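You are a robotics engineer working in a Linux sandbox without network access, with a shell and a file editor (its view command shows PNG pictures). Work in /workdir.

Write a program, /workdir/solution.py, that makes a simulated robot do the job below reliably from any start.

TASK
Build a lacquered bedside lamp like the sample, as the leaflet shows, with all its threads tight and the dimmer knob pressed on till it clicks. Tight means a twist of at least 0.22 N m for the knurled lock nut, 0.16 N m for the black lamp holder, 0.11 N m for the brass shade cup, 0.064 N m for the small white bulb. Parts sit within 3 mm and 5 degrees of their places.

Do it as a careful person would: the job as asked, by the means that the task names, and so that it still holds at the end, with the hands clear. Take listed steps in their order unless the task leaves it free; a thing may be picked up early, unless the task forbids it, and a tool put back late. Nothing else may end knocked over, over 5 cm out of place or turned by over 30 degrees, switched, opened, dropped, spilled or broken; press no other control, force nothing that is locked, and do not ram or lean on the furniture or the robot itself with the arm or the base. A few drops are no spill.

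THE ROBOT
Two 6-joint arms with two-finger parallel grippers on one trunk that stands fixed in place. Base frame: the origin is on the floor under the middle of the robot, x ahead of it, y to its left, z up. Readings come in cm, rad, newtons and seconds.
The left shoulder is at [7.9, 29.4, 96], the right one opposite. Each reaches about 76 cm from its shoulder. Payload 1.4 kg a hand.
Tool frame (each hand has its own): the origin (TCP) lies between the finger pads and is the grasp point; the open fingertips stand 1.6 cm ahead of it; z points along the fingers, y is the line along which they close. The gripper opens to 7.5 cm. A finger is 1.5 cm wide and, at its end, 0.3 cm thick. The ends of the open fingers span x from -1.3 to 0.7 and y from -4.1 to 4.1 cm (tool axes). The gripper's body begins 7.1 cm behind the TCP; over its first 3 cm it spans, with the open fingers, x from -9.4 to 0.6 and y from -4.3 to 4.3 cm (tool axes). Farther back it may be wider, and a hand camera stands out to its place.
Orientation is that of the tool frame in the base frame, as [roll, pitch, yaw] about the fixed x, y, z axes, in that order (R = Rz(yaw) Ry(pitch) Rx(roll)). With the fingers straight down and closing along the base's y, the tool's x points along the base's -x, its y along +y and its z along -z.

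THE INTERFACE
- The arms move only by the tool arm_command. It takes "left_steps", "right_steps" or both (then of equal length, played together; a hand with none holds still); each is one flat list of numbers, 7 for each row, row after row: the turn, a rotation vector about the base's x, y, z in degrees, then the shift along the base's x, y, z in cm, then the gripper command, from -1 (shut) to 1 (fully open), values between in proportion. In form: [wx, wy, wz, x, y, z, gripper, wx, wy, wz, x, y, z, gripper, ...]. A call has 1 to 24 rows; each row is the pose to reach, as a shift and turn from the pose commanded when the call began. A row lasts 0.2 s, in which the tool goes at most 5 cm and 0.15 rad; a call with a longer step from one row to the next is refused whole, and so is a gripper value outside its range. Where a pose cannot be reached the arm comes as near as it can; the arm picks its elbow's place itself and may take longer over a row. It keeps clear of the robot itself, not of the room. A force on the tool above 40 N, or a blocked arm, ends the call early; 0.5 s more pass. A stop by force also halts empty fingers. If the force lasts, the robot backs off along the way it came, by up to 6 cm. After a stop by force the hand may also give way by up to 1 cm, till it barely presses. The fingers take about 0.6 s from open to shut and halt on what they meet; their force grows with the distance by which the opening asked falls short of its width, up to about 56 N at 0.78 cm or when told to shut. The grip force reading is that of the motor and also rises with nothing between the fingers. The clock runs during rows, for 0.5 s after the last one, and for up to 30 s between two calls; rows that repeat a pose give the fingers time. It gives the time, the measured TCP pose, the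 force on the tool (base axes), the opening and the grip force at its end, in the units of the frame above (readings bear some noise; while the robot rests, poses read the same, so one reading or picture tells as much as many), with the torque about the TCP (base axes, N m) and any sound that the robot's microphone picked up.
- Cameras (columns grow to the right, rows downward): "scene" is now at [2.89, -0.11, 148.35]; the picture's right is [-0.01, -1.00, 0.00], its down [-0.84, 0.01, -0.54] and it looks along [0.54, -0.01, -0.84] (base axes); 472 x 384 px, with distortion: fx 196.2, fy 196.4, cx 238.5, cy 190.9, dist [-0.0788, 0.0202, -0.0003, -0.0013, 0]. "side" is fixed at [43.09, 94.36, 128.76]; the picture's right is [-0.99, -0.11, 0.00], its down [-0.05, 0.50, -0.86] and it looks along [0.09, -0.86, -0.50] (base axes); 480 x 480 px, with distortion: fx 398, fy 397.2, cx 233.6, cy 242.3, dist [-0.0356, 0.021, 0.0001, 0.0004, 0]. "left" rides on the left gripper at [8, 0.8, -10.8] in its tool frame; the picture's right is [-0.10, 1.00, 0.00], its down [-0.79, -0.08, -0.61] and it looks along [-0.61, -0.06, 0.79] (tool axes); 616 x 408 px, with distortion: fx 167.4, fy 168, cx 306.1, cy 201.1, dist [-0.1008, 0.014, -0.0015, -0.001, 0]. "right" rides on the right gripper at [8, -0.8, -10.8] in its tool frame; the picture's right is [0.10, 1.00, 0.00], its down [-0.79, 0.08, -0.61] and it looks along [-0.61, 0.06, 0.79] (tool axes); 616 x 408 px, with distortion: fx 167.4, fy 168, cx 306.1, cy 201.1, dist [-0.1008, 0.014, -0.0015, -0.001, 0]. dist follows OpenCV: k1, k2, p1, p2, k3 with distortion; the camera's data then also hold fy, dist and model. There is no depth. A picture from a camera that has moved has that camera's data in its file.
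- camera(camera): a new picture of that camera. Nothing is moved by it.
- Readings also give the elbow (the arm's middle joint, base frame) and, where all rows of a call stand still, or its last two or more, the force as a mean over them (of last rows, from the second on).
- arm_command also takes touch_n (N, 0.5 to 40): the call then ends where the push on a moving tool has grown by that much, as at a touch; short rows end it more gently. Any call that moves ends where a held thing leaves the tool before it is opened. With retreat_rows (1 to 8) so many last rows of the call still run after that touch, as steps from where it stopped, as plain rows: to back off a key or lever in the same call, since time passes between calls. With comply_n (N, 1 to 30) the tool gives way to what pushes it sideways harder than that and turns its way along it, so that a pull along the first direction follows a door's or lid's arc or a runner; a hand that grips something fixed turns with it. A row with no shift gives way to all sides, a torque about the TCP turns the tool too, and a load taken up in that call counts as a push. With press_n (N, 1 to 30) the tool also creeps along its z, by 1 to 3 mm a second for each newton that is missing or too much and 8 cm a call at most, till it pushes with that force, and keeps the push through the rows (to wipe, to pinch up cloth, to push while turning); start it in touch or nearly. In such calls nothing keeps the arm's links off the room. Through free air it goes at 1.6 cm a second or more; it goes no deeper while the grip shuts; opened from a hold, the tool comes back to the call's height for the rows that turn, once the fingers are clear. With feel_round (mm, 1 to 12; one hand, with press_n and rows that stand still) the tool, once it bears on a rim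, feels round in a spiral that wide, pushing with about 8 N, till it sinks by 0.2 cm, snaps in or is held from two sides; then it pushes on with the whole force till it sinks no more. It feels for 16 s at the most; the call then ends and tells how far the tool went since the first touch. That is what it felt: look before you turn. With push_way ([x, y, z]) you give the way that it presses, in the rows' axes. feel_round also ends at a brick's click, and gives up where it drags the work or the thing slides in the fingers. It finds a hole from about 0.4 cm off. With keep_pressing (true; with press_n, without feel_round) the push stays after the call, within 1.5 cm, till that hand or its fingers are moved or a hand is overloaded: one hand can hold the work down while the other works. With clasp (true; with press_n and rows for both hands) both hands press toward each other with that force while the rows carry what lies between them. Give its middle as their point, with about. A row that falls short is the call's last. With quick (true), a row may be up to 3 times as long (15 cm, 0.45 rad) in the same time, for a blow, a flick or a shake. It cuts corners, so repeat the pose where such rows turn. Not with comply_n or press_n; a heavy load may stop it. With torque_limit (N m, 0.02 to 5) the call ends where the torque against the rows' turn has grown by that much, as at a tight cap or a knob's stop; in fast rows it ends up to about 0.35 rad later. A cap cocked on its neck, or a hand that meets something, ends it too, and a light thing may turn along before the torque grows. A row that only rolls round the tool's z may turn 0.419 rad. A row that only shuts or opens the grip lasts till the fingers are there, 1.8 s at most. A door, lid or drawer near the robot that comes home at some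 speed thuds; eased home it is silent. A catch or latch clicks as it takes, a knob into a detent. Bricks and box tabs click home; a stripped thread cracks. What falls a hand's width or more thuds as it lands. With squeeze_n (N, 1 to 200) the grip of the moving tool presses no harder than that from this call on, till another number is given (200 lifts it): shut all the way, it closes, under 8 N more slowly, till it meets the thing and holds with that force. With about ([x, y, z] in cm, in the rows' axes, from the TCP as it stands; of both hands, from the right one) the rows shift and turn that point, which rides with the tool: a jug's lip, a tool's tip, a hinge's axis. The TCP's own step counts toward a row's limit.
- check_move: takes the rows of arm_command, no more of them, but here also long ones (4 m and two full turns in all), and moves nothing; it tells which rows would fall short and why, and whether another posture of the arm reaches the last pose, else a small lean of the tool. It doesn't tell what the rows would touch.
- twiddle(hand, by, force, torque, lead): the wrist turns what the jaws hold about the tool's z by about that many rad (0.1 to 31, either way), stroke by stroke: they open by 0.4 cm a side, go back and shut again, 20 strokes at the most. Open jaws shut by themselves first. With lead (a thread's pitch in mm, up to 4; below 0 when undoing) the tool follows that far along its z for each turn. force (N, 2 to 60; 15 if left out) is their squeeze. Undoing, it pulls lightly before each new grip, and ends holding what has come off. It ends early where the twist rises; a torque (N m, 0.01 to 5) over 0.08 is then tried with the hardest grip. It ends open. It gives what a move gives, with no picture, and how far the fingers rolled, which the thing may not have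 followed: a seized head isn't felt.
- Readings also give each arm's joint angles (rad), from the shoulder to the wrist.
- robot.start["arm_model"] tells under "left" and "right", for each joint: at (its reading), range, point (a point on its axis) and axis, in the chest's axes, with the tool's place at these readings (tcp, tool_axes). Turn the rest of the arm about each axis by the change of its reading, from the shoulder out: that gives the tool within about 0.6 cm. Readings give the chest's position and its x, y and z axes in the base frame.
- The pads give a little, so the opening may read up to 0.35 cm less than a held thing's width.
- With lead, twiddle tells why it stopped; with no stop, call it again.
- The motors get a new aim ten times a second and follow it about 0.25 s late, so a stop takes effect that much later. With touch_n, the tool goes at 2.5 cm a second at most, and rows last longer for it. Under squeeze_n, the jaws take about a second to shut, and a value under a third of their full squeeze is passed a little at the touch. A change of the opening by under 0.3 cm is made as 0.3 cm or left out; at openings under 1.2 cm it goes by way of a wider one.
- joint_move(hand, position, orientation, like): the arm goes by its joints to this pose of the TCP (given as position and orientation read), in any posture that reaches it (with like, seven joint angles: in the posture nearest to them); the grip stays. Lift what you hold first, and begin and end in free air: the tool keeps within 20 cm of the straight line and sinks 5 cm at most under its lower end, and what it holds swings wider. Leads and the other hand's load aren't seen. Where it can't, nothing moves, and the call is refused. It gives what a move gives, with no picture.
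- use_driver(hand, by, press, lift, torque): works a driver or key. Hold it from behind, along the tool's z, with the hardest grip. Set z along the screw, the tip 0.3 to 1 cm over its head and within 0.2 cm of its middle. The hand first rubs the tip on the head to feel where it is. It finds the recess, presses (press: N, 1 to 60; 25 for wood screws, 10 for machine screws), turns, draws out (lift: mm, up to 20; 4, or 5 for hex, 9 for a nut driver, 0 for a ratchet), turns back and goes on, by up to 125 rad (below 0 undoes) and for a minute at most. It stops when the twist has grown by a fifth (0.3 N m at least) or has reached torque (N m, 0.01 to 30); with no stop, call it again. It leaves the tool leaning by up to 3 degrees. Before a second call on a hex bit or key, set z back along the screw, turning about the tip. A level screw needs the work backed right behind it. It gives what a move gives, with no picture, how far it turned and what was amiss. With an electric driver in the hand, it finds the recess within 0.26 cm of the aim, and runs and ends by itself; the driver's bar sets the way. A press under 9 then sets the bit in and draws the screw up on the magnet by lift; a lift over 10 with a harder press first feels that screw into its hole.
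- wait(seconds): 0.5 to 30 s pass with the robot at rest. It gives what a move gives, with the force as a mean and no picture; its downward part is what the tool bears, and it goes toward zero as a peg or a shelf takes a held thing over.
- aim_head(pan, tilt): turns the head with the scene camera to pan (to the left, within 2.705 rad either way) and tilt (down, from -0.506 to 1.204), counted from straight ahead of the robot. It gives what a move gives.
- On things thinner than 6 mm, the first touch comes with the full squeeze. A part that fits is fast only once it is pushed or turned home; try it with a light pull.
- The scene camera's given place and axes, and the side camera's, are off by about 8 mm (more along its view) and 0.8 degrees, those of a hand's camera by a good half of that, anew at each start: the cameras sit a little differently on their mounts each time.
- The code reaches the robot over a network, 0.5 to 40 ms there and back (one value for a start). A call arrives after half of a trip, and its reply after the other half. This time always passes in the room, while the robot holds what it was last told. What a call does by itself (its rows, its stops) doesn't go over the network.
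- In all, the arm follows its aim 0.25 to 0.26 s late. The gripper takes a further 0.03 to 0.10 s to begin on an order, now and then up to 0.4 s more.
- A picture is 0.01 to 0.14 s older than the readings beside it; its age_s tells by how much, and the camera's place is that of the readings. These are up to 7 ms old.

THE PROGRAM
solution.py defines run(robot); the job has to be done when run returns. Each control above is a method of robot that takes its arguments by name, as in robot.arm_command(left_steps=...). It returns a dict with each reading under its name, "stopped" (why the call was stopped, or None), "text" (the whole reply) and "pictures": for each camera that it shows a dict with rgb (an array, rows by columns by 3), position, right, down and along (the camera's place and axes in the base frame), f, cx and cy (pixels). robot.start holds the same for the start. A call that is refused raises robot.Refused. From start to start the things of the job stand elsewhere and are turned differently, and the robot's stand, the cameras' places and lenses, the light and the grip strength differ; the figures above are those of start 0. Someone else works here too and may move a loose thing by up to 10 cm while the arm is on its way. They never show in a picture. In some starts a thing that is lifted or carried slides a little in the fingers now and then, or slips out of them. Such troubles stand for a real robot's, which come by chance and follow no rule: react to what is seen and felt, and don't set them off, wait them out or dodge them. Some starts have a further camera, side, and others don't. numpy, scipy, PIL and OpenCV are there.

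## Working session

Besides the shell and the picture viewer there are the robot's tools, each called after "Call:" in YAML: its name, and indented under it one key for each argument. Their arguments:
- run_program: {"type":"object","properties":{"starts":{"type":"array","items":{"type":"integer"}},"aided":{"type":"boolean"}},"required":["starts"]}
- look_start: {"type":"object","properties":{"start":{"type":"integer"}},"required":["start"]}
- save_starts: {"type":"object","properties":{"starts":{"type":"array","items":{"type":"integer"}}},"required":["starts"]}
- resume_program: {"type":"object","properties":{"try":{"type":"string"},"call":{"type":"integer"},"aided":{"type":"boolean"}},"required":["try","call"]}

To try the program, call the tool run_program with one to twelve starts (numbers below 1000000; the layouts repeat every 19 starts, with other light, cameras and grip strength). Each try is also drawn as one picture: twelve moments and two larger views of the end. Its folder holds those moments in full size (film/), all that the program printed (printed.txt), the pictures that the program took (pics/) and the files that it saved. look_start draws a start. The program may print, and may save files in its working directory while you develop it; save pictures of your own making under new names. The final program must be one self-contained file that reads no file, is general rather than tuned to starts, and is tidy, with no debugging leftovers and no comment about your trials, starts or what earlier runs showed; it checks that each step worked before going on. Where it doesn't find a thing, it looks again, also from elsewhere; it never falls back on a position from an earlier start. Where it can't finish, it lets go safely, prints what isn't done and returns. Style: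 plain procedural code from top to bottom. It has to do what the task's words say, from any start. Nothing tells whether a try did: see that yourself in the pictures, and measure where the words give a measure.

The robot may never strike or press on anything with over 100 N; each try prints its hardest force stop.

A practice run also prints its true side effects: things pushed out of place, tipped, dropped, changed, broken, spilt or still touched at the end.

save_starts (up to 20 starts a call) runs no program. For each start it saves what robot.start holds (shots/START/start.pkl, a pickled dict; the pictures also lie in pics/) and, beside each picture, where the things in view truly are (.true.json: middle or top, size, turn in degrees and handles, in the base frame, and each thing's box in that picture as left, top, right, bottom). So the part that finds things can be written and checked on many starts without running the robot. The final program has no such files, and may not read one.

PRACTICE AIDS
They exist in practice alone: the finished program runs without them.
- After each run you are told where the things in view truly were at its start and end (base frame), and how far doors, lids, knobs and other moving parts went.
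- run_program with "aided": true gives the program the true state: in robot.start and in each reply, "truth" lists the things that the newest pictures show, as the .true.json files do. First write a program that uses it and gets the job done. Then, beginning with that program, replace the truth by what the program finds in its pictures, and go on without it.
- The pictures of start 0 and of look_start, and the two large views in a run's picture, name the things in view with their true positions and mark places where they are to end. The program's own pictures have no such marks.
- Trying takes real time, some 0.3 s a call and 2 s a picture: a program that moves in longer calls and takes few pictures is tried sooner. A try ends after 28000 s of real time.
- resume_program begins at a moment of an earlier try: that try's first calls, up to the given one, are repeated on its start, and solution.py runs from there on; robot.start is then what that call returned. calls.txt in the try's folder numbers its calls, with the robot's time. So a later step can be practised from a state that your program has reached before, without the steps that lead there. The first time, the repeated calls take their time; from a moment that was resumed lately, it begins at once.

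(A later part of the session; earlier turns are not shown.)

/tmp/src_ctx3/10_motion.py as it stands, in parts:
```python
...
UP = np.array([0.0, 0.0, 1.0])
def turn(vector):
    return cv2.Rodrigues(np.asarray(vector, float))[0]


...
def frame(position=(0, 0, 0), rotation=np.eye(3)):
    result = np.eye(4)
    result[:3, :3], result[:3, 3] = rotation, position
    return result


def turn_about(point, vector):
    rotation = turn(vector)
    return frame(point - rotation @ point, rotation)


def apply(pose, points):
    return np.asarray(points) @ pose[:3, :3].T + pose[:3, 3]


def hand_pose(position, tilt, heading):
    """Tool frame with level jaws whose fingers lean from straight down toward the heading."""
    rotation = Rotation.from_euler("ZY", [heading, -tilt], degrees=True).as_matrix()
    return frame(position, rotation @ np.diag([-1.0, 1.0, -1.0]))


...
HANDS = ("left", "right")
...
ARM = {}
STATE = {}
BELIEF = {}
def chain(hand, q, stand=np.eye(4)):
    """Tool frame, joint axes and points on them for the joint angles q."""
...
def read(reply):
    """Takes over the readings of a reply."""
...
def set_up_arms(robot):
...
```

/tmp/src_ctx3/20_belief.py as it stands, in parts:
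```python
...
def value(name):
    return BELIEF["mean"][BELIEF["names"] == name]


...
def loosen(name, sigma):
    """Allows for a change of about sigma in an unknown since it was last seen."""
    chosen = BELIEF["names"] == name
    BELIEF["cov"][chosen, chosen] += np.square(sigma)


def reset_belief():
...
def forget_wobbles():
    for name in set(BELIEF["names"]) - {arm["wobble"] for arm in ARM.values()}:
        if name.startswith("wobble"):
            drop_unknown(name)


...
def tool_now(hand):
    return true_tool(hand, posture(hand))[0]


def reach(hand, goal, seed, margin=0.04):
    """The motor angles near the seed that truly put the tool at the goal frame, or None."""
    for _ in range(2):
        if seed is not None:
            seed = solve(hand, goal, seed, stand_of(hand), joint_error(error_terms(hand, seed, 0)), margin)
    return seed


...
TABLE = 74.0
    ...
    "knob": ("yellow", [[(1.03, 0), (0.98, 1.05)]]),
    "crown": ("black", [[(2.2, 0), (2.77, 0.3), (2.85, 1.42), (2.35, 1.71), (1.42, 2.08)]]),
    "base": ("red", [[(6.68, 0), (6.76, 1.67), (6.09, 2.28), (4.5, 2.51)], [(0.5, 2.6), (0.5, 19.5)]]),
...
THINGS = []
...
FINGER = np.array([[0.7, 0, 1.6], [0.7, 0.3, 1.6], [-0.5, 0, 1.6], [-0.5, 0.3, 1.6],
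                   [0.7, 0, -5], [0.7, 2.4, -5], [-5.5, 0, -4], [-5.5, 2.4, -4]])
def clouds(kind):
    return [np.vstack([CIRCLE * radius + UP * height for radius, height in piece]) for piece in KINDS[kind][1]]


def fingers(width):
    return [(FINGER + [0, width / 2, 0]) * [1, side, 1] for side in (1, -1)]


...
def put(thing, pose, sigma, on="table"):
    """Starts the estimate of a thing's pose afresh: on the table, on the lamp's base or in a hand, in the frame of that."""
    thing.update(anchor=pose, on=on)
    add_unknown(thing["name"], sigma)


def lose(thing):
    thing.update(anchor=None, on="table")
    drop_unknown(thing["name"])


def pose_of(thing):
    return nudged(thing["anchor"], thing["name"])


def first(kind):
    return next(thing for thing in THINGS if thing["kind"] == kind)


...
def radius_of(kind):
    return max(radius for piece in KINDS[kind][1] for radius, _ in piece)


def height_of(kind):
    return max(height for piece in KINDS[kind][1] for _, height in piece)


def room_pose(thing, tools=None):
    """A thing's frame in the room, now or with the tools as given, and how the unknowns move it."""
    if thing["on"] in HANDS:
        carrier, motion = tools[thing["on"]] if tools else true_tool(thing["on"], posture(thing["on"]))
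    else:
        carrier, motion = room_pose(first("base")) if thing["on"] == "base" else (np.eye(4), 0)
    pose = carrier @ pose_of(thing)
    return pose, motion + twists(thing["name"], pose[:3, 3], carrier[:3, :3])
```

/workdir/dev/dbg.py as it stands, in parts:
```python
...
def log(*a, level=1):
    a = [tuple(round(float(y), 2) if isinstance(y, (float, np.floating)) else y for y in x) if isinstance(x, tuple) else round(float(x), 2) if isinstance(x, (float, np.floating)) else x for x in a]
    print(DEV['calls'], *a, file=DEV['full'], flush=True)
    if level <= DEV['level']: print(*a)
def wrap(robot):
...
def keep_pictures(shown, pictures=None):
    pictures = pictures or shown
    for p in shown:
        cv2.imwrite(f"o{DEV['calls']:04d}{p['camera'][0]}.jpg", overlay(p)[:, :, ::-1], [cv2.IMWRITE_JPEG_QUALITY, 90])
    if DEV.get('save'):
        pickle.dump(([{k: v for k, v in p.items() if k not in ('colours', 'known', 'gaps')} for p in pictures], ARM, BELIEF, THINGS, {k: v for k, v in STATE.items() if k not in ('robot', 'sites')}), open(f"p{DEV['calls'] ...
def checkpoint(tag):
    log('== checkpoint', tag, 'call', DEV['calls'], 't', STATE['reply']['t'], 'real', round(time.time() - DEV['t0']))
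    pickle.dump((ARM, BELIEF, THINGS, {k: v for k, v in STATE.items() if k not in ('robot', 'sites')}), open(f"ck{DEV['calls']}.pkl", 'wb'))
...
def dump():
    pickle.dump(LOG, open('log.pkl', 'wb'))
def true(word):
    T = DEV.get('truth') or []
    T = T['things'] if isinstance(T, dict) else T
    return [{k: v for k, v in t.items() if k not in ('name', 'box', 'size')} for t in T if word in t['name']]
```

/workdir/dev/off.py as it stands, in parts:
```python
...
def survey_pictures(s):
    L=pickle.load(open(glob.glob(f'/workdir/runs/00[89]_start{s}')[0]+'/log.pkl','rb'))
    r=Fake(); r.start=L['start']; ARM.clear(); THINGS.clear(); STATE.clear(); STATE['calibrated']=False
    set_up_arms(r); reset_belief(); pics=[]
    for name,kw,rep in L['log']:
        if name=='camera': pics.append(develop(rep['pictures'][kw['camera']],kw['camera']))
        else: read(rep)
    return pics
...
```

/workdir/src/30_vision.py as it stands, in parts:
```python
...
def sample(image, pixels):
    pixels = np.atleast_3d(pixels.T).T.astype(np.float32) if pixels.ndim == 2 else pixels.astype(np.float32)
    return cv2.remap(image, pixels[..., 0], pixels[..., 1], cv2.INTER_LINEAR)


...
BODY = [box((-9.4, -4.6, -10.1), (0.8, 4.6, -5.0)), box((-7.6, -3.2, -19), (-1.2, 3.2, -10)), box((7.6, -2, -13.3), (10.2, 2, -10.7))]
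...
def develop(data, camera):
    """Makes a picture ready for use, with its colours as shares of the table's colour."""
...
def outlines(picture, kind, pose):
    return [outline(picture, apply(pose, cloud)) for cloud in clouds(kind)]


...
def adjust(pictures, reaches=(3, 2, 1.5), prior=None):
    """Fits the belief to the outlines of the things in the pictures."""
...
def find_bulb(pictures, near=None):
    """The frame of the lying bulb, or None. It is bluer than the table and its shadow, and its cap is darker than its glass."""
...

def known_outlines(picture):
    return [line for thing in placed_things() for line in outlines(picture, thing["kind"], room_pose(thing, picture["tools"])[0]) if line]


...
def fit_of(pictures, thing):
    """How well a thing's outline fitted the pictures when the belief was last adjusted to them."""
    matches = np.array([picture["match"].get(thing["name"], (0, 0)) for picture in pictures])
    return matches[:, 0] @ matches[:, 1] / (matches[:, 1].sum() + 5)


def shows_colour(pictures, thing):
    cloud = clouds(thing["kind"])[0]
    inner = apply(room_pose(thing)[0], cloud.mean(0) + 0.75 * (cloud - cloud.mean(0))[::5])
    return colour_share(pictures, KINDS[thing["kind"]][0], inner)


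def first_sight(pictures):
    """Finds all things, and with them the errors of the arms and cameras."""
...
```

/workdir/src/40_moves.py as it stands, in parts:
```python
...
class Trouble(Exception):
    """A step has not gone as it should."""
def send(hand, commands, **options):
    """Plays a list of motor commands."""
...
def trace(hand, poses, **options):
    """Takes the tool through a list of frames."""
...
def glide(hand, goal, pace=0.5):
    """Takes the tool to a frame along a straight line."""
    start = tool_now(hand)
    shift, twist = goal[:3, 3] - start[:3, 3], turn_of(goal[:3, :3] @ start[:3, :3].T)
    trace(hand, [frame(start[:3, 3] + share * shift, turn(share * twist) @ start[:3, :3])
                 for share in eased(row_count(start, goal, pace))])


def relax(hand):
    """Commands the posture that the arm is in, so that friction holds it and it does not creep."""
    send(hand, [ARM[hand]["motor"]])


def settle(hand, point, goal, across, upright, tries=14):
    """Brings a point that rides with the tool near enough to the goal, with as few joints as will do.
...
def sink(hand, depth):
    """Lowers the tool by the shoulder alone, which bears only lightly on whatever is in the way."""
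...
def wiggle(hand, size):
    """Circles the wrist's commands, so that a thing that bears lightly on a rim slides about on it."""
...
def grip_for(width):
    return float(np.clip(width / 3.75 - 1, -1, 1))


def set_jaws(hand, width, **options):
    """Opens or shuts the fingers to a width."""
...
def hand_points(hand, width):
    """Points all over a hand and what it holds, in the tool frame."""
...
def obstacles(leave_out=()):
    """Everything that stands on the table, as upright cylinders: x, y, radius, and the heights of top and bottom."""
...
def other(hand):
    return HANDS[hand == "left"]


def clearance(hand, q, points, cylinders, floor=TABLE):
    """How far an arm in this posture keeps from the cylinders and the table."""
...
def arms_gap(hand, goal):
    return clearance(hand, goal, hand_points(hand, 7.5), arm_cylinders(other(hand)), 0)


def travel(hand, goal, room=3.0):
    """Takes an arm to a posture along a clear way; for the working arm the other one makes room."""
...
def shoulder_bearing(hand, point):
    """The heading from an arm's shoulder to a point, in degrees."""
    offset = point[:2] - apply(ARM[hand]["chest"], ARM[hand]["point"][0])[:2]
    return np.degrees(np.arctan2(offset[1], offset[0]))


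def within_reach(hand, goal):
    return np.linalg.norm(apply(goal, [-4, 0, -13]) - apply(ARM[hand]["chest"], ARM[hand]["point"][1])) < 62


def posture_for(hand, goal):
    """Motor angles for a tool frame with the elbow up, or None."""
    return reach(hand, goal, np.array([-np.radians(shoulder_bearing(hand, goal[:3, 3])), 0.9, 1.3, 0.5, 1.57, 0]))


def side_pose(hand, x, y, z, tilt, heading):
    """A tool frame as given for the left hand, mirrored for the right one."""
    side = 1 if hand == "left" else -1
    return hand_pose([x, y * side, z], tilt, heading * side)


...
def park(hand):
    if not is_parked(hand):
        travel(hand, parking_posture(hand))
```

View /workdir/v/m.png

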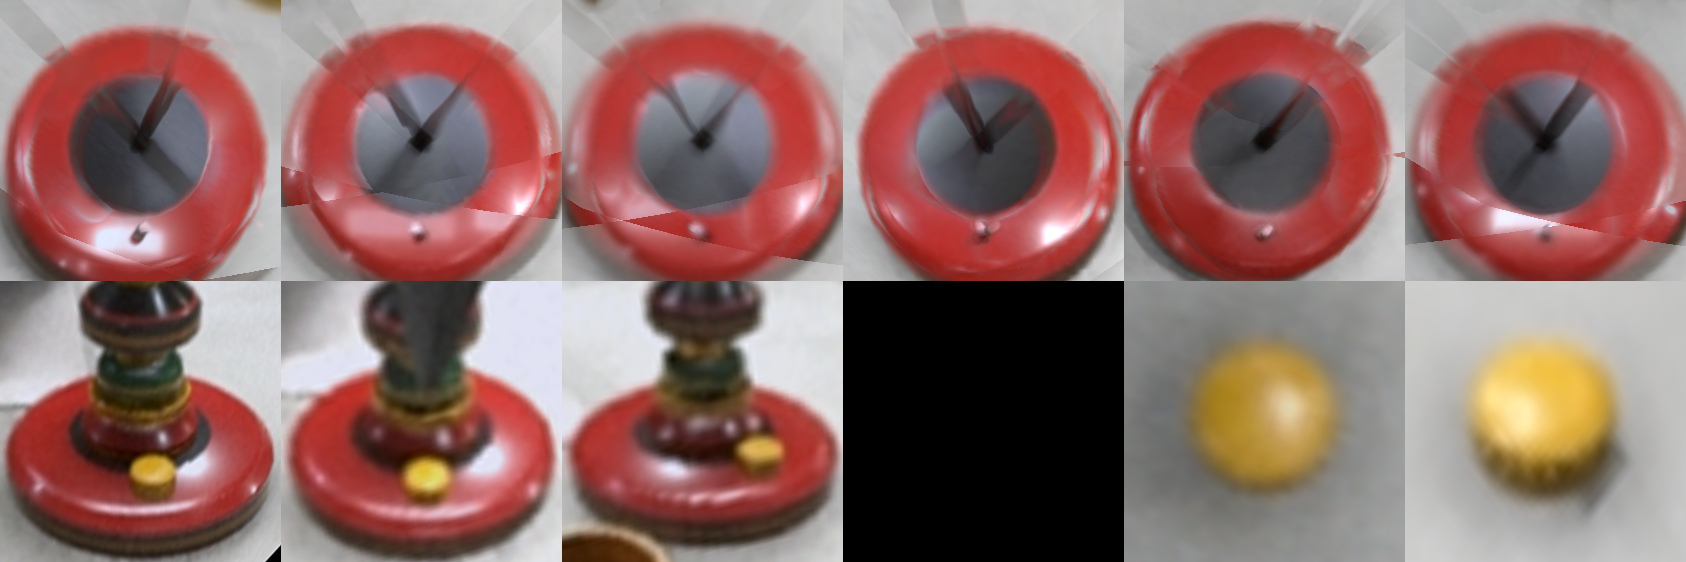

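```bash
cd /workdir
python3 - <<'E'
p='/workdir/src/20_belief.py'; s=open(p).read()
s=s.replace('''    "crown": ("black",''','''    "pin": ("grey", [[(0.3, 0), (0.3, 0.65)]]),
    "crown": ("black",''')
s=s.replace('''def room_pose(thing, tools=None):''','''def points_of(thing, pose):
    return apply(pose, np.vstack(clouds(thing["kind"])))


def room_pose(thing, tools=None):''')
open(p,'w').write(s)

p='/workdir/src/30_vision.py'; s=open(p).read()
s=s.replace('''def known_outlines(picture):''','''def find_pin(pictures):
    """The frame of the knob's pin on the lamp's base, or None. Unlike a glare spot it stands out at one place in all pictures."""
    best = 0.0, None
    for angle in np.radians(np.arange(135, 225, 1.0)):
        pose, scores = frame([4.6 * np.cos(angle), 4.6 * np.sin(angle), 2.5]), []
        for picture in pictures:
            line, = outlines(picture, "pin", room_pose(first("base"))[0] @ pose)
            if line is not None and sample(picture["free"], line[1]).all():
                middle = line[1].mean(0)
                inside, outside = (sample(picture["colours"], middle + size * (line[1] - middle))[0] for size in (0.55, 1.5))
                ground = np.median(outside, axis=0)
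                scores.append(np.linalg.norm(inside - ground, axis=1).mean() - np.linalg.norm(outside - ground, axis=1).mean())
        score = np.sqrt(np.maximum(scores, 0)).sum() / (len(scores) + 1)
        best = max(best, (score, pose), key=lambda each: each[0])
    log("  pin", best[0], best[1] is not None and best[1][:3, 3])  #D
    return best[1] if best[0] > 0.15 else None


def known_outlines(picture):''')
open(p,'w').write(s)
E
cat > src/50_job.py <<'E'


# ---------------------------------------------------------------- looking

VIEWS = [(36, 40, 97, 5, 5), (46, 36, 97, 20, -15), (46, 20, 98, 40, 15), (42, 9, 97, 20, -10), (33, 14, 97, 0, -45),
         (46, 28, 99, 45, -40), (22, 42, 99, 10, -15)]


def photograph(camera):
    return develop(STATE["robot"].camera(camera=camera)["pictures"][camera], camera)


def look(*cameras, reaches=(4, 2.5, 1.5)):
    """Takes pictures and fits the belief to them."""
    forget_wobbles()
    pictures = [photograph(camera) for camera in cameras]
    adjust(pictures, reaches)
    keep_pictures(pictures)  #D
    return pictures


def survey():
    """Looks over the whole table with all cameras."""
    for hand in HANDS:
        park(hand)
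    forget_wobbles()
    pictures = [photograph("scene")]
    for hand in HANDS:
        ARM[hand]["grip"] = 1.0
        for view in VIEWS:
            goal = posture_for(hand, side_pose(hand, *view))
            if goal is not None and clearance(hand, goal, hand_points(hand, 7.5), obstacles()) > 2.5:
                travel(hand, goal)
                pictures.append(photograph(hand))
    (second_sight if STATE["calibrated"] else first_sight)(pictures)
    keep_pictures(pictures[:1], pictures)  #D


def level_way(heading):
    return np.array([np.cos(np.radians(heading)), np.sin(np.radians(heading)), 0])


def raised(pose, height):
    return frame(height * UP) @ pose


def on_lamp(height, offset=0):
    """A point at a height over the foot of the lamp's base, on its axis or offset from that."""
    return apply(room_pose(first("base"))[0], height * UP + offset)


def watch(hand, point):
    """Brings a hand to where its camera sees both a point and the lamp's base, from its own side."""
    for back, swing in ((10, 15), (12, 15), (14, 0), (18, 0)):
        heading = shoulder_bearing(hand, point) + (swing if hand == "right" else -swing)
        goal = posture_for(hand, hand_pose(point - back * level_way(heading) + 1.5 * UP, 40, heading))
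        if goal is not None and arms_gap(hand, goal) > 1.5:
            log("    watch", back, swing, arms_gap(hand, goal), level=2)  #D
            break
    if goal is None or np.abs(goal - ARM[hand]["motor"]).max() > 0.08:
        ARM[hand]["grip"] = 1.0
        travel(hand, goal)
        relax(hand)


def find_lamp_again(hand):
    """Looks at the lamp after work that may have shifted it."""
    watch(hand, on_lamp(15))
    loosen(first("base")["name"], [0.3, 0.3, 0, 0, 0, 0])
    pictures = look(hand, reaches=(9, 6, 4, 2.5, 1.5))
    log("  lamp", on_lamp(0), pictures[0]["match"], level=1)  #D
    if fit_of(pictures, first("base")) < 0.4:
        raise Trouble("the lamp is not where it was")


# ---------------------------------------------------------------- picking up and setting down

# For each kind: the width between the fingers, and the height over its foot of its waist, where the fingers take it.
GRIPS = {"cone": (5.6, 0.35), "disc": (4.7, 0.42), "red bead": (4.0, 0.9), "green bead": (4.0, 0.9), "blue bead": (4.0, 0.9),
         "spacer": (2.5, 0.4), "vase": (5.3, 1.2), "neck": (3.6, 0.4), "nut": (2.9, 0.43), "holder": (3.0, 0.8),
         "cup": (5.6, 0.8), "bulb": (2.65, 3.6), "shade": (4.9, 3.9), "crown": (5.5, 1.0), "knob": (1.9, 0.6)}


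def wrapped(angle):
    return (angle + 180) % 360 - 180


def grip_pose(waist, tilt, heading, floor=TABLE):
    """The tool frame in which the fingertips reach a little past a thing's waist, but keep above the floor."""
    corner, middle = (0.7 if tilt > 0 else -0.5), 0.1 + 0.6 * np.tanh(tilt / 20)
    height = max(waist[2] - 0.6, floor + 0.13) + (corner - middle) * np.sin(np.radians(tilt))
    ahead = np.interp(tilt, [-30, 0, 45, 65], [-0.1, 0, 0.1, 0.45]) * level_way(heading)
    return hand_pose([*(waist + ahead)[:2], height], tilt, heading) @ frame([-middle, 0, -1.6])


def waist_of(thing):
    return apply(room_pose(thing)[0], GRIPS[thing["kind"]][1] * UP)


def held_frame(thing, tool):
    """A thing's frame in the tool's, once the jaws have shut on it and brought it square between them."""
    held, waist = np.linalg.inv(tool) @ room_pose(thing)[0], GRIPS[thing["kind"]][1] * UP
    middle, axis = apply(held, waist) * [1, 0, 1], held[:3, 2] * [1, 0, 1]
    axis /= np.linalg.norm(axis)
    return frame(middle, np.c_[np.cross([0, 1, 0], axis), [0, 1, 0], axis]) @ frame(-waist)


def lean_of(held):
    """The tilt of the tool at which a thing, held in that frame of the tool's, is upright."""
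    return np.degrees(np.arctan2(-held[0, 2], -held[2, 2]))


def upright_pose(held, foot, heading):
    """The tool frame that holds a thing upright with its foot there."""
    rotation = hand_pose([0, 0, 0], lean_of(held), heading)[:3, :3]
    rotation = turn(np.cross(rotation @ held[:3, 2], UP)) @ rotation
    return frame(foot - rotation @ held[:3, 3], rotation)


def is_lying(thing):
    return abs(room_pose(thing)[0][2, 2]) < 0.9


def axis_heading(pose):
    return np.degrees(np.arctan2(pose[1, 2], pose[0, 2]))


def grip_options(thing):
    """All ways in which a hand can take a thing from the table: cost, hand, tilt and heading."""
    pose, waist, cylinders, options = room_pose(thing)[0], waist_of(thing), obstacles([thing["name"]]), []
    for hand in HANDS:
        points, bearing = hand_points(hand, min(GRIPS[thing["kind"]][0] + 1.8, 7.5)), shoulder_bearing(hand, waist)
        headings = [(0, bearing + swing) for swing in range(-75, 76, 15)]
        if is_lying(thing):
            skews = (0, -20, 20, -40, 40) if thing["kind"] == "bulb" else (0,)
            headings = [(abs(skew) / 10, axis_heading(pose) + side + skew) for side in (0, 180) for skew in skews]
        for extra, heading in headings:
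            for tilt in range(20 if pose[2, 2] > 0.9 else -28, 70, 4):
                tool = grip_pose(waist, tilt, heading)
                gap = apply(tool, np.vstack(BODY))[:, 2].min() - TABLE
                low = posture_for(hand, tool) if gap > 0.25 and within_reach(hand, tool) else None
                high = reach(hand, raised(tool, 4), low)
                if high is not None:
                    gap = min(gap, clearance(hand, low, points, cylinders, 0))
                    cost = abs(wrapped(heading - bearing)) / 40 + 4 * max(0, 1.2 - gap) + 5 * max(0, 0.8 - high[2])
                    if gap > 0.25:
                        options.append((cost + extra + 0.3 * (hand != STATE["busy"]), hand, tilt, heading))
    return options


def plan_grip(thing, options, place, liked):
    """The option with which a thing can best be stood upright in a place, at about the liked tilt; None if none will do."""
    plans = []
    for cost, hand, tilt, heading in options:
        held = held_frame(thing, grip_pose(waist_of(thing), tilt, heading))
        lean = lean_of(held)
        there = posture_for(hand, upright_pose(held, place, shoulder_bearing(hand, place))) if liked - 28 < lean < 96 else None
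        if there is not None:
            plans.append((cost + abs(lean - liked) / 10 + 5 * max(0, 0.8 - there[2]), hand, tilt, heading))
    log("  plan", thing["name"], min(plans, default=None))  #D
    return min(plans)[1:] if plans and min(plans)[0] < 5 else None


def come_down(hand, goal):
    """Brings the tool from just above onto a point near the table, along the shoulder's arc."""
    tool, axes, points = chain(hand, ARM[hand]["motor"])
    arc = np.cross(axes[1], tool[:3, 3] - points[1])
    settle(hand, np.zeros(3), goal + 0.7 * arc / arc[2], 0.2, 0.3)
    return settle(hand, np.zeros(3), goal, 0.17, 0.15)


def check_place(hand, thing):
    """Looks at a thing from close by, to see that it is still there and just where."""
    if thing["kind"] == "bulb":
        near = waist_of(thing)
        lose(thing)
        pose = find_bulb(look(hand), near)
        log("  bulb", STATE["bulb score"], near, pose is not None and (apply(pose, 3.6 * UP), axis_heading(pose)))  #D
        if pose is None:
            raise Trouble("the bulb is not where it was")
        put(thing, pose, [0] * 6)
        return
    loosen(thing["name"], [0.1, 0.1, 0, 0, 0, 0])
    pictures = look(hand)
    log("  hover", pictures[0]["match"].get(thing["name"]), value(thing["name"])[:2], shows_colour(pictures, thing))  #D
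    if fit_of(pictures, thing) < 0.25 or shows_colour(pictures, thing) < 0.25:
        raise Trouble(f"the {thing['kind']} is not where it was")


def pick(thing, hand, tilt, heading):
    """Takes a thing from the table."""
    width, pose = GRIPS[thing["kind"]][0], room_pose(thing)[0]
    STATE["busy"], ARM[hand]["grip"] = hand, grip_for(width + 1.8)
    above = points_of(thing, pose)[:, 2].max() - waist_of(thing)[2] + 3
    travel(hand, posture_for(hand, raised(grip_pose(waist_of(thing), tilt, heading), above)))
    check_place(hand, thing)
    if is_lying(thing):
        heading += np.clip(wrapped(axis_heading(room_pose(thing)[0]) - axis_heading(pose)), -20, 20)
    glide(hand, raised(grip_pose(waist_of(thing), tilt, heading), 0.7))
    picture, = look(hand)
    log("  low", picture["match"].get(thing["name"]), value(thing["name"])[:2])  #D
    left = come_down(hand, grip_pose(waist_of(thing), tilt, heading)[:3, 3])
    set_jaws(hand, 0, squeeze_n=25 if thing["kind"] in ("bulb", "shade") else 40)
    held = held_frame(thing, tool_now(hand))
    log("  gripped", left, ARM[hand]["width"], STATE["reply"][hand + "_gripper_force"], held[:3, 3], held[:3, 2])  #D
    if abs(ARM[hand]["width"] - width - 0.05) > 0.45:
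        raise Trouble(f"the fingers did not shut on the {thing['kind']}")
    put(thing, held, [0.2, 0.15, 0.2, 0.04, 0.03, 0.04] if is_lying(thing) else [0.1, 0.05, 0.1, 0.005, 0.01, 0.005], hand)
    glide(hand, raised(tool_now(hand), 4))
    picture, = look(hand)
    log("  lifted", picture["match"].get(thing["name"]), ARM[hand]["width"], value(thing["name"]))  #D


def free_spots(thing, hand):
    """Places on the table with room around them and handy for that hand, the best first."""
    cylinders, shoulder = obstacles([thing["name"]]), apply(ARM[hand]["chest"], ARM[hand]["point"][0])
    spots = np.array([[x, y, TABLE] for x in range(36, 55, 3) for y in range(-42, 43, 3)])
    gaps = (np.linalg.norm(spots[:, None, :2] - cylinders[:, :2], axis=2) - cylinders[:, 2]).min(1)
    costs = np.abs(np.linalg.norm((spots - shoulder)[:, :2], axis=1) - 39) / 4 - np.minimum(gaps, 9)
    return [spots[k] for k in np.argsort(costs) if gaps[k] > radius_of(thing["kind"]) + 2][:8]


def setting_pose(thing, held, spot, tilt, heading):
    """The tool frame in which a held thing is over a spot and it or the hand all but touches the table, and the thing's height."""
    tool = hand_pose([0, 0, 0], tilt, heading)
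    lowest = points_of(thing, tool @ held)[:, 2].min()
    rise = max(0.1 - lowest, 0.1 - apply(tool, FINGER)[:, 2].min(), 0.7 - apply(tool, np.vstack(BODY))[:, 2].min())
    tool[:3, 3] = spot + rise * UP - apply(tool @ held, GRIPS[thing["kind"]][1] * UP) * [1, 1, 0]
    return tool, lowest + rise


def plan_shift(thing, options):
    """How to take a thing and set it down so that it is handier: the option for the grip, and the tool's frame at the end."""
    plans, cylinders = [], obstacles([thing["name"]])
    nearer = min(HANDS, key=lambda hand: abs(shoulder_bearing(hand, on_lamp(0))))
    for cost, hand, tilt, heading in options:
        held = held_frame(thing, grip_pose(waist_of(thing), tilt, heading))
        for swing in range(-90, 91, 30):
            if thing["kind"] == "bulb":
                ends = [(abs(wrapped(swing + 180 * (lean_of(held) < tilt))) / 30 + abs(tilt) / 20, tilt)]
            else:
                ends = [(abs(lean_of(held) - end) / 8, end) for end in {tilt, *range(-64, 84, 8)}]
            for left, end in ends:
                drop = setting_pose(thing, held, np.zeros(3), end, 0)[1]
                plans.append((cost + left + drop + abs(swing) / 60, hand, tilt, heading, end, swing, held))
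    spots = {hand: free_spots(thing, hand if is_lying(thing) else nearer) for hand in HANDS}
    for _, hand, tilt, heading, end, swing, held in sorted(plans, key=lambda plan: plan[0])[:300]:
        for spot in spots[hand]:
            tool = setting_pose(thing, held, spot, end, shoulder_bearing(hand, spot) + swing)[0]
            low = posture_for(hand, tool) if within_reach(hand, tool) else None
            if reach(hand, raised(tool, 4), low) is not None and clearance(hand, low, hand_points(hand, 7.5), cylinders, 0) > 1:
                log("  shift", thing["name"], hand, tilt, heading, "->", spot, end, swing, "lean", lean_of(held))  #D
                return (hand, tilt, heading), tool
    raise Trouble(f"no hand can take the {thing['kind']}")


def let_go(hand, thing, pose, on, sigma):
    """Opens the fingers on a thing that then has that frame."""
    set_jaws(hand, min(GRIPS[thing["kind"]][0] + 1.4, 7.5))
    put(thing, pose, sigma, on)


def set_down(hand, thing, tool):
    """Sets a held thing down on the table."""
    travel(hand, posture_for(hand, raised(tool, 4)))
    glide(hand, raised(tool, 0.7))
    come_down(hand, tool[:3, 3])
    let_go(hand, thing, room_pose(thing)[0], "table", [0.2, 0.2, 0.1, 0, 0, 0])
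    glide(hand, raised(tool, 4))


def fetch(thing, place, liked=42):
    """Gets a thing into a hand that can stand it upright in a place, by way of the table if need be; gives that hand."""
    for _ in range(5):
        if thing["anchor"] is None:
            raise Trouble(f"the {thing['kind']} is not to be seen")
        options = grip_options(thing)
        plan = plan_grip(thing, options, place, liked)
        if plan:
            pick(thing, *plan)
            return plan[0]
        plan, tool = plan_shift(thing, options)
        pick(thing, *plan)
        set_down(plan[0], thing, tool)
        check_place(plan[0], thing)
    raise Trouble(f"no hand gets a good hold of the {thing['kind']}")


# ---------------------------------------------------------------- putting on

# Heights over the foot of the lamp's base.
ROD_TOP, HOLDER_TOP = 19.5, 22.2
THICKNESS = {"cone": 1.8, "disc": 0.9, "green bead": 1.8, "red bead": 1.8, "blue bead": 1.8, "spacer": 0.8, "vase": 3.2, "neck": 1.4}


def heading_of(hand):
    across = tool_now(hand)[:3, 1]
    return np.degrees(np.arctan2(-across[0], across[1]))


def lamp_top():
    """The height of all that is built so far."""
    return max([ROD_TOP] + [pose_of(thing)[2, 3] + height_of(thing["kind"]) for thing in THINGS if thing["on"] == "base"])


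def carry_over(hand, thing):
    """Carries the held thing to above the lamp."""
    travel(hand, posture_for(hand, upright_pose(pose_of(thing), on_lamp(lamp_top() + 2), shoulder_bearing(hand, on_lamp(0)))))


def line_up(hand, thing, rim, offset):
    """Brings the held thing upright to just above a rim, given as a function, by the pictures of both hands."""
    for _ in range(4):
        pose = room_pose(thing)[0]
        if np.linalg.norm(rim() + 0.7 * UP - pose[:3, 3]) > 0.9 or pose[2, 2] < np.cos(0.035):
            glide(hand, upright_pose(pose_of(thing), rim() + 0.7 * UP, heading_of(hand)))
        watch(other(hand), np.r_[rim()[:2], np.clip(rim()[2], TABLE + 8, TABLE + 23)])
        relax(hand)
        loosen(thing["name"], [0.05, 0.03, 0.05, 0, 0.003, 0])
        loosen(first("base")["name"], [0.03, 0.03, 0, 0, 0, 0])
        pictures = look(*HANDS)
        pose, goal = room_pose(thing)[0], rim() + 0.7 * UP + offset
        miss = np.linalg.norm((goal - pose[:3, 3])[:2])
        log("  over", *[p["match"].get(t["name"]) for p in pictures for t in (thing, first("base"))], value(thing["name"]), rim(), miss, pose[:2, 2])  #D
        if pose[2, 2] > np.cos(0.045) and settle(hand, pose_of(thing)[:3, 3], goal, 0.05, 0.35) and miss < 0.4:
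            return


def set_over(hand, thing, rim, depth):
    """Lines the held thing up and lowers it till its foot is that deep under the rim; tries round about if it is held up."""
    for attempt in range(9):
        line_up(hand, thing, rim, 0.09 * np.sqrt(attempt) * level_way(137.5 * attempt))
        if DEV.get('probe'): log("   truth", true(thing["kind"].split()[-1]), true("holder"))  #D
        sink(hand, room_pose(thing)[0][2, 3] - rim()[2] + depth + 0.5)
        for size in (0.8, 1.0, None):
            sunk = rim() - room_pose(thing)[0][:3, 3]
            log("  sunk", sunk, (ARM[hand]["command"] - ARM[hand]["motor"])[1] * 1000, probe(thing))  #D
            if sunk[2] > depth * (1 - 0.05 * attempt) and np.hypot(*sunk[:2]) < 0.6:
                if DEV.get("wiggle") and size == 0.8: wiggle(hand, 0.8); wiggle(hand, 1.0)  #D
                return
            if size:
                wiggle(hand, size)
        sink(hand, -0.7 - sunk[2])
    raise Trouble(f"the {thing['kind']} does not go into its place")


def press_lightly(hand, thing, foot):
    """Lowers the held thing, with next to no force, to where it comes to rest at about the height of that point."""
    for _ in range(DEV.get('sinks', 1)):
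        sink(hand, min(room_pose(thing)[0][2, 3] - foot[2] + 0.4, 1.0))
        log("  rest", foot - room_pose(thing)[0][:3, 3], (ARM[hand]["command"] - ARM[hand]["motor"])[1] * 1000, probe(thing))  #D
        if (ARM[hand]["command"] - ARM[hand]["motor"])[1] > 0.028: break  #D


def back_off(hand):
    glide(hand, tool_now(hand) @ frame([0, 0, -6]))


def check_placed(hand, thing):
    loosen(first("base")["name"], [0.05, 0.05, 0, 0, 0, 0])
    picture, = look(hand)
    log("  placed", picture["match"].get(thing["name"]), value(thing["name"])[:3], on_lamp(0), shows_colour([picture], thing), true(thing["kind"].split()[-1]))  #D


def slip_on(thing):
    """Slips a part over the rod and lets it go as near to its place as the fingers allow."""
    level = 2.5 + sum(THICKNESS[each["kind"]] for each in THINGS if each["on"] == "base")
    hand = fetch(thing, on_lamp(ROD_TOP + 2))
    carry_over(hand, thing)
    set_over(hand, thing, lambda: on_lamp(ROD_TOP), 0.33)
    lowest = max(level + 0.15, ROD_TOP + 1.5 - 7.1 / max(-tool_now(hand)[2, 2], 0.6))
    glide(hand, raised(tool_now(hand), on_lamp(lowest)[2] - room_pose(thing)[0][2, 3]), 0.35)
    let_go(hand, thing, frame(level * UP), "base", [0.04, 0.04, 0.15, 0, 0, 0])
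    back_off(hand)
    check_placed(other(hand), thing)


def set_in(thing, rim, level, liked):
    """Sets the shade or the crown into the rim under it."""
    hand = fetch(thing, on_lamp(lamp_top() + 2), liked)
    carry_over(hand, thing)
    set_over(hand, thing, lambda: on_lamp(rim), min(0.6 * (rim - level), 0.4))
    press_lightly(hand, thing, on_lamp(level))
    level = room_pose(thing)[0][2, 3] - TABLE  #D
    let_go(hand, thing, frame(level * UP), "base", [0.06, 0.06, 0.15, 0.01, 0.01, 0])
    back_off(hand)
    check_placed(other(hand), thing)


# ---------------------------------------------------------------- threads

# For each kind: the rim that it goes over or into, the height of its foot where it meets its thread, the thread's turns and pitch,
# the twist that makes it tight, and the squeezes for running it down and for tightening it.
THREADS = {"nut": (ROD_TOP, 18.58, 6, 0.15, 0.22, 15, 45), "holder": (ROD_TOP, 19.2, 3, 0.15, 0.16, 12, 40),
           "cup": (HOLDER_TOP, 19.7, 1.5, 0.15, 0.11, 7, 22), "bulb": (HOLDER_TOP, 20.5, 1.5, 0.15, 0.064, 8, 22)}


def ramp(angle, pace):
    """The angles, row by row, of a turn that starts and ends gently."""
    count = int(abs(angle) / pace) + 3
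    speeds = np.minimum(np.minimum(np.arange(1, count + 1) / 2, np.arange(count, 0, -1) / 3), 1)
    return angle * np.cumsum(speeds) / speeds.sum()


def start_thread(hand, thing):
    """Sets the held thing on its thread and gives it a first turn, till it holds against a light pull."""
    rim, start = THREADS[thing["kind"]][:2]
    for _ in range(4):
        set_over(hand, thing, lambda: on_lamp(rim), min(rim - start - 0.05, 0.35))
        press_lightly(hand, thing, on_lamp(start))
        park(other(hand))
        tool, axis = raised(tool_now(hand), -0.5), on_lamp(0)
        trace(hand, [turn_about(axis, np.radians(angle) * UP) @ tool for angle in ramp(-36, 3)])
        height = tool_now(hand)[2, 3]
        log("  turned", on_lamp(rim) - room_pose(thing)[0][:3, 3], probe(thing))  #D
        sink(hand, -1.7)
        log("  pulled", tool_now(hand)[2, 3] - height, probe(thing))  #D
        if tool_now(hand)[2, 3] - height < 0.75:
            relax(hand)
            return
        glide(hand, raised(tool_now(hand), on_lamp(rim + 1)[2] - room_pose(thing)[0][2, 3]))
        glide(hand, upright_pose(pose_of(thing), on_lamp(rim + 1), shoulder_bearing(hand, axis)))
    raise Trouble(f"the {thing['kind']} does not take its thread")


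def turning_pose(hand, thing, angle):
    """The tool frame for turning a thing on the lamp, at an angle from the shoulder's bearing."""
    return grip_pose(waist_of(thing), 68, shoulder_bearing(hand, on_lamp(0)) + angle, room_pose(thing)[0][2, 3])


def swing(hand, thing, angles, squeeze=None):
    """Takes the hand round the lamp through those angles: open, or turning the thing with that squeeze."""
    ARM[hand]["grip"] = -1.0 if squeeze else grip_for(GRIPS[thing["kind"]][0] + 1.4)
    poses = [frame(STATE["miss"]) @ turning_pose(hand, thing, angle) for angle in angles]
    trace(hand, poses, **({"squeeze_n": squeeze} if squeeze else {}))


def swing_back(hand, thing, angle):
    """Swings the open hand to where a stroke begins, and learns by how much it misses that place."""
    now = heading_of(hand) - shoulder_bearing(hand, on_lamp(0))
    swing(hand, thing, now + ramp(angle - now, 7.8))
    STATE["miss"] = np.clip(STATE["miss"] + 0.6 * (turning_pose(hand, thing, angle) - tool_now(hand))[:3, 3], -0.4, 0.4)


def twist_on_lamp(hand):
    """The torque about the lamp's axis that the arm's motors give, joint friction included."""
    reply = STATE["reply"]
    return reply[hand + "_wrist_torque"][2] + np.cross(tool_now(hand)[:3, 3] - on_lamp(0), reply[hand + "_force"])[2] / 100


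def advance(thing, angle):
    """Notes that a thing has been screwed down by that angle."""
    _, start, turns, pitch = THREADS[thing["kind"]][:4]
    thing["anchor"] = frame(max(thing["anchor"][2, 3] - pitch * angle / 360, start - turns * pitch) * UP)
    follow_truth(thing)  #D


def run_down(hand, thing):
    """Screws a thing down in long strokes to a little short of its seat, with a grip that would slip there."""
    _, start, turns, pitch, _, squeeze, _ = THREADS[thing["kind"]]
    while (left := (thing["anchor"][2, 3] - start) / pitch * 360 + turns * 360 - 50) > 20:
        swing_back(hand, thing, 54)
        swing(hand, thing, 54 + ramp(-min(left, 108), 7.8), squeeze)
        log("   stroke", STATE["reply"]["t"], left, STATE["miss"], ARM[hand]["width"], twist_on_lamp(hand), probe(thing) if thing["kind"] in ("cup", "bulb") else "")  #D
        advance(thing, min(left, 108))


def tighten(hand, thing):
    """Turns a thing on in small steps till the twist, less what the same steps take with open fingers, is amply enough."""
    need, _, squeeze = THREADS[thing["kind"]][4:]
    angles, friction = np.arange(28, -37, -8), []
    swing_back(hand, thing, 36)
    for angle in angles:
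        swing(hand, thing, [angle + 4, angle])
        friction.append(twist_on_lamp(hand))
    log("   free", np.array(friction))  #D
    friction = np.polyfit(angles, friction, 2)
    for _ in range(DEV.get('windows', 10)):
        swing_back(hand, thing, 36)
        angle, twists = 36, [0, 0]
        while angle > -34:
            step = 8 if twists[-1] < 0.045 else 3 if twists[-1] < 1.1 * need + 0.07 else 1
            swing(hand, thing, [angle - step / 2, angle - step], squeeze)
            angle -= step
            twists.append(twist_on_lamp(hand) - np.polyval(friction, angle))
            if min(twists[-2:]) > 1.1 * need + 0.07:
                log("   tight", angle, np.array(twists), probe(thing), level=0)  #D
                overload(hand, thing, angle, friction)  #D
                return
        log("   window", np.array(twists), probe(thing))  #D
        advance(thing, 72)
    raise Trouble(f"the {thing['kind']} does not get tight")


def screw_on(thing):
    rim, start, turns, pitch = THREADS[thing["kind"]][:4]
    hand = fetch(thing, on_lamp(rim + 2), 75 if thing["kind"] == "bulb" else 44)
    carry_over(hand, thing)
    start_thread(hand, thing)
    let_go(hand, thing, frame(start * UP), "base", [0.03, 0.03, 0.08, 0, 0, 0])
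    advance(thing, 36)
    STATE["miss"] = np.zeros(3)
    glide(hand, turning_pose(hand, thing, heading_of(hand) - shoulder_bearing(hand, on_lamp(0))))
    run_down(hand, thing)
    tighten(hand, thing)
    let_go(hand, thing, frame((start - turns * pitch) * UP), "base", [0.03, 0.03, 0.08, 0, 0, 0])
    follow_truth(thing)  #D
    back_off(hand)
    find_lamp_again(hand)


# ---------------------------------------------------------------- the knob

STIFFNESS = np.array([80, 80, 80, 10, 10, 10])


def look_for_pin():
    """Finds the knob's pin on the base from several sides."""
    pictures, front = [], on_lamp(2.5, np.array([-4.6, 0, 0]))
    forget_wobbles()
    for hand in HANDS:
        STATE["busy"], ARM[hand]["grip"] = hand, 1.0
        for back, rise, tilt, swing in ((6, 7, 30, 0), (7, 3, 40, 15)):
            heading = shoulder_bearing(hand, front) + (swing if hand == "left" else -swing)
            goal = posture_for(hand, hand_pose(front - back * level_way(heading) + rise * UP, tilt, heading))
            if goal is not None and clearance(hand, goal, hand_points(hand, 7.5), obstacles()) > 0.5:
                travel(hand, goal)
                pictures.append(photograph(hand))
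    adjust(pictures)
    pose = find_pin(pictures)
    if pose is None:
        raise Trouble("the knob's pin is not to be seen")
    THINGS[:] = [thing for thing in THINGS if thing["kind"] != "pin"] + [dict(name="pin", kind="pin")]
    put(first("pin"), pose, [0.05, 0.1, 0.03, 0, 0, 0], "base")
    adjust(pictures, (2, 1.5))
    keep_pictures(pictures[-1:], pictures)  #D
    log("  pin", pose_of(first("pin"))[:3, 3], [p["match"].get("pin") for p in pictures])  #D


def pin_top():
    return apply(room_pose(first("pin"))[0], height_of("pin") * UP)


def knob_heading(hand):
    """The heading in which a hand comes at the pin: toward the lamp's axis, a little from its own side."""
    inward = on_lamp(0) - pin_top()
    return np.degrees(np.arctan2(inward[1], inward[0])) + (-10 if hand == "left" else 10)


def press_down(hand, point):
    """Presses straight down with a point of the tool, harder and harder, till something clicks. Tells whether it did."""
    arm = ARM[hand]
    tool, axes, points = chain(hand, arm["motor"])
    per_newton = -np.cross(axes, apply(tool, point) - points)[:, 2] / 100 / STIFFNESS
    start, clicked = arm["motor"], False
    for force in range(4, 37, 3):
        send(hand, [start + share * per_newton for share in (force - 1.5, force, force)])
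        clicked = "click" in STATE["reply"]["text"]
        log("   press", force, STATE["reply"][hand + "_force"], (arm["motor"] - start) * 1000, apply(tool_now(hand), point), probe(first("knob")))  #D
        if clicked:
            break
    send(hand, [start + share * per_newton for share in np.linspace(force, 0, 5)])
    return clicked


def fit_knob(knob):
    """Sets the knob on its pin and presses it home with the tips of the shut fingers."""
    look_for_pin()
    hand = fetch(knob, pin_top() + 2 * UP, 50)
    above = upright_pose(pose_of(knob), pin_top() + 1.5 * UP, knob_heading(hand))
    travel(hand, posture_for(hand, frame(2 * UP - 4 * level_way(knob_heading(hand))) @ above))
    glide(hand, above)
    set_over(hand, knob, pin_top, 0.2)
    press_lightly(hand, knob, pin_top() - 0.3 * UP)
    let_go(hand, knob, raised(pose_of(first("pin")), 0.3), "base", [0.03, 0.03, 0.15, 0, 0, 0])
    glide(hand, raised(tool_now(hand), 2))
    check_placed(other(hand), knob)
    corner, top = np.array([0.7, 0, 1.6]), apply(room_pose(knob)[0], height_of("knob") * UP)
    set_jaws(hand, 0, squeeze_n=20)
    glide(hand, hand_pose(top + 0.6 * UP, 52, knob_heading(hand)) @ frame(-corner))
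    settle(hand, corner, top + 0.5 * UP, 0.15, 0.3)
    sink(hand, 0.9)
    clicked = press_down(hand, corner)
    glide(hand, frame(2 * UP - 4 * level_way(knob_heading(hand))) @ tool_now(hand))
    check_placed(other(hand), knob)
    if not clicked:
        raise Trouble("the knob does not click")
E
cat >> dev/dbg.py <<'E'
HALF={'nut':0.43,'holder':1.7,'cup':0.7,'bulb':2.8,'shade':3.9,'crown':1.05,'knob':0.55}
def probe(thing):
    if not DEV.get('probe'): return ''
    STATE['robot'].camera(camera='scene')
    return [(t['centre'], t['yaw'], t['tilt']) for t in true('amber' if thing['kind']=='shade' else thing['kind'].split()[-1])]
def follow_truth(thing):
    if DEV.get('probe') and thing['kind'] in ('cup','bulb'):
        t=probe(thing)
        if t and t[0][0][2]<90: raise RuntimeError('fell')
        if t:
            z=t[0][0][2]-HALF[thing['kind']]-74
            k=THREADS[thing['kind']]
            if thing['kind'] not in DEV: DEV[thing['kind']]=1; THREADS[thing['kind']]=(k[0],z+.015,*k[2:]); thing['anchor']=frame(z*UP)
            elif abs(z-thing['anchor'][2,3])>0.12: thing['anchor']=frame(z*UP)
def overload(hand,thing,angle,friction):
    if thing['kind'] in DEV.get('overload',()):
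        tw=[]
        try:
            for k in range(1,12):
                swing(hand,thing,[angle-2*k+1,angle-2*k],45)
                tw.append(twist_on_lamp(hand)-np.polyval(friction,angle-2*k))
                log('    over',tw[-1],probe(thing))
                if tw[-1]>0.42 or 'crack' in STATE['reply']['text']: break
        except Trouble as t: log(t)
E
cat > dev/m3.py <<'E'
def run(robot):
    robot = wrap(robot); DEV['save'] = True; DEV['level'] = 0; DEV['probe']=True; DEV['windows']=25
    set_up_arms(robot); reset_belief()
    try:
        survey(); checkpoint('survey')
        log('missing', [t['kind'] for t in THINGS if t['anchor'] is None])
        if on_lamp(0)[1]>-2: DEV['overload']=('cup','bulb')
        def shade():
            rim=pose_of(first('cup'))[2,3]+1.4; set_in(first('shade'),rim,rim-1.1,52)
        def crown():
            rim=pose_of(first('shade'))[2,3]+7.8; set_in(first('crown'),rim,rim-0.4,48)
        for name,step in (('knob',lambda:fit_knob(first('knob'))),('holder',lambda:screw_on(first('holder'))),('cup',lambda:screw_on(first('cup'))),('bulb',lambda:screw_on(first('bulb'))),('shade',shade),('crown',crown)):
            DEV['sinks']=3 if name in('cup','bulb','shade') else 1
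            try: step(); checkpoint(name)
            except Trouble as t:
                log('TROUBLE',name,t,level=0)
                if name!='knob': break
                for h in HANDS:
                    if first('knob')['on']==h: lose(first('knob')); set_jaws(h,7.5)
    except RuntimeError as e: print(e)
    finally:
        dump()
E
python3 dev/build.py dev/m3.py; cat > /tmp/a.py <<'E'
import sys; sys.path.insert(0,'dev')
from off import *
DEV={}
for s in range(0,13):
    pics=survey_pictures(s); first_sight(pics)
    pickle.dump((ARM,BELIEF,THINGS,{k:v for k,v in STATE.items() if k not in('robot','sites')}),open(f'/workdir/dev/st{s}.pkl','wb'))
E
time python3 /tmp/a.py
```

```text
real	7m35.708s
user	7m42.670s
sys	0m5.552s
```

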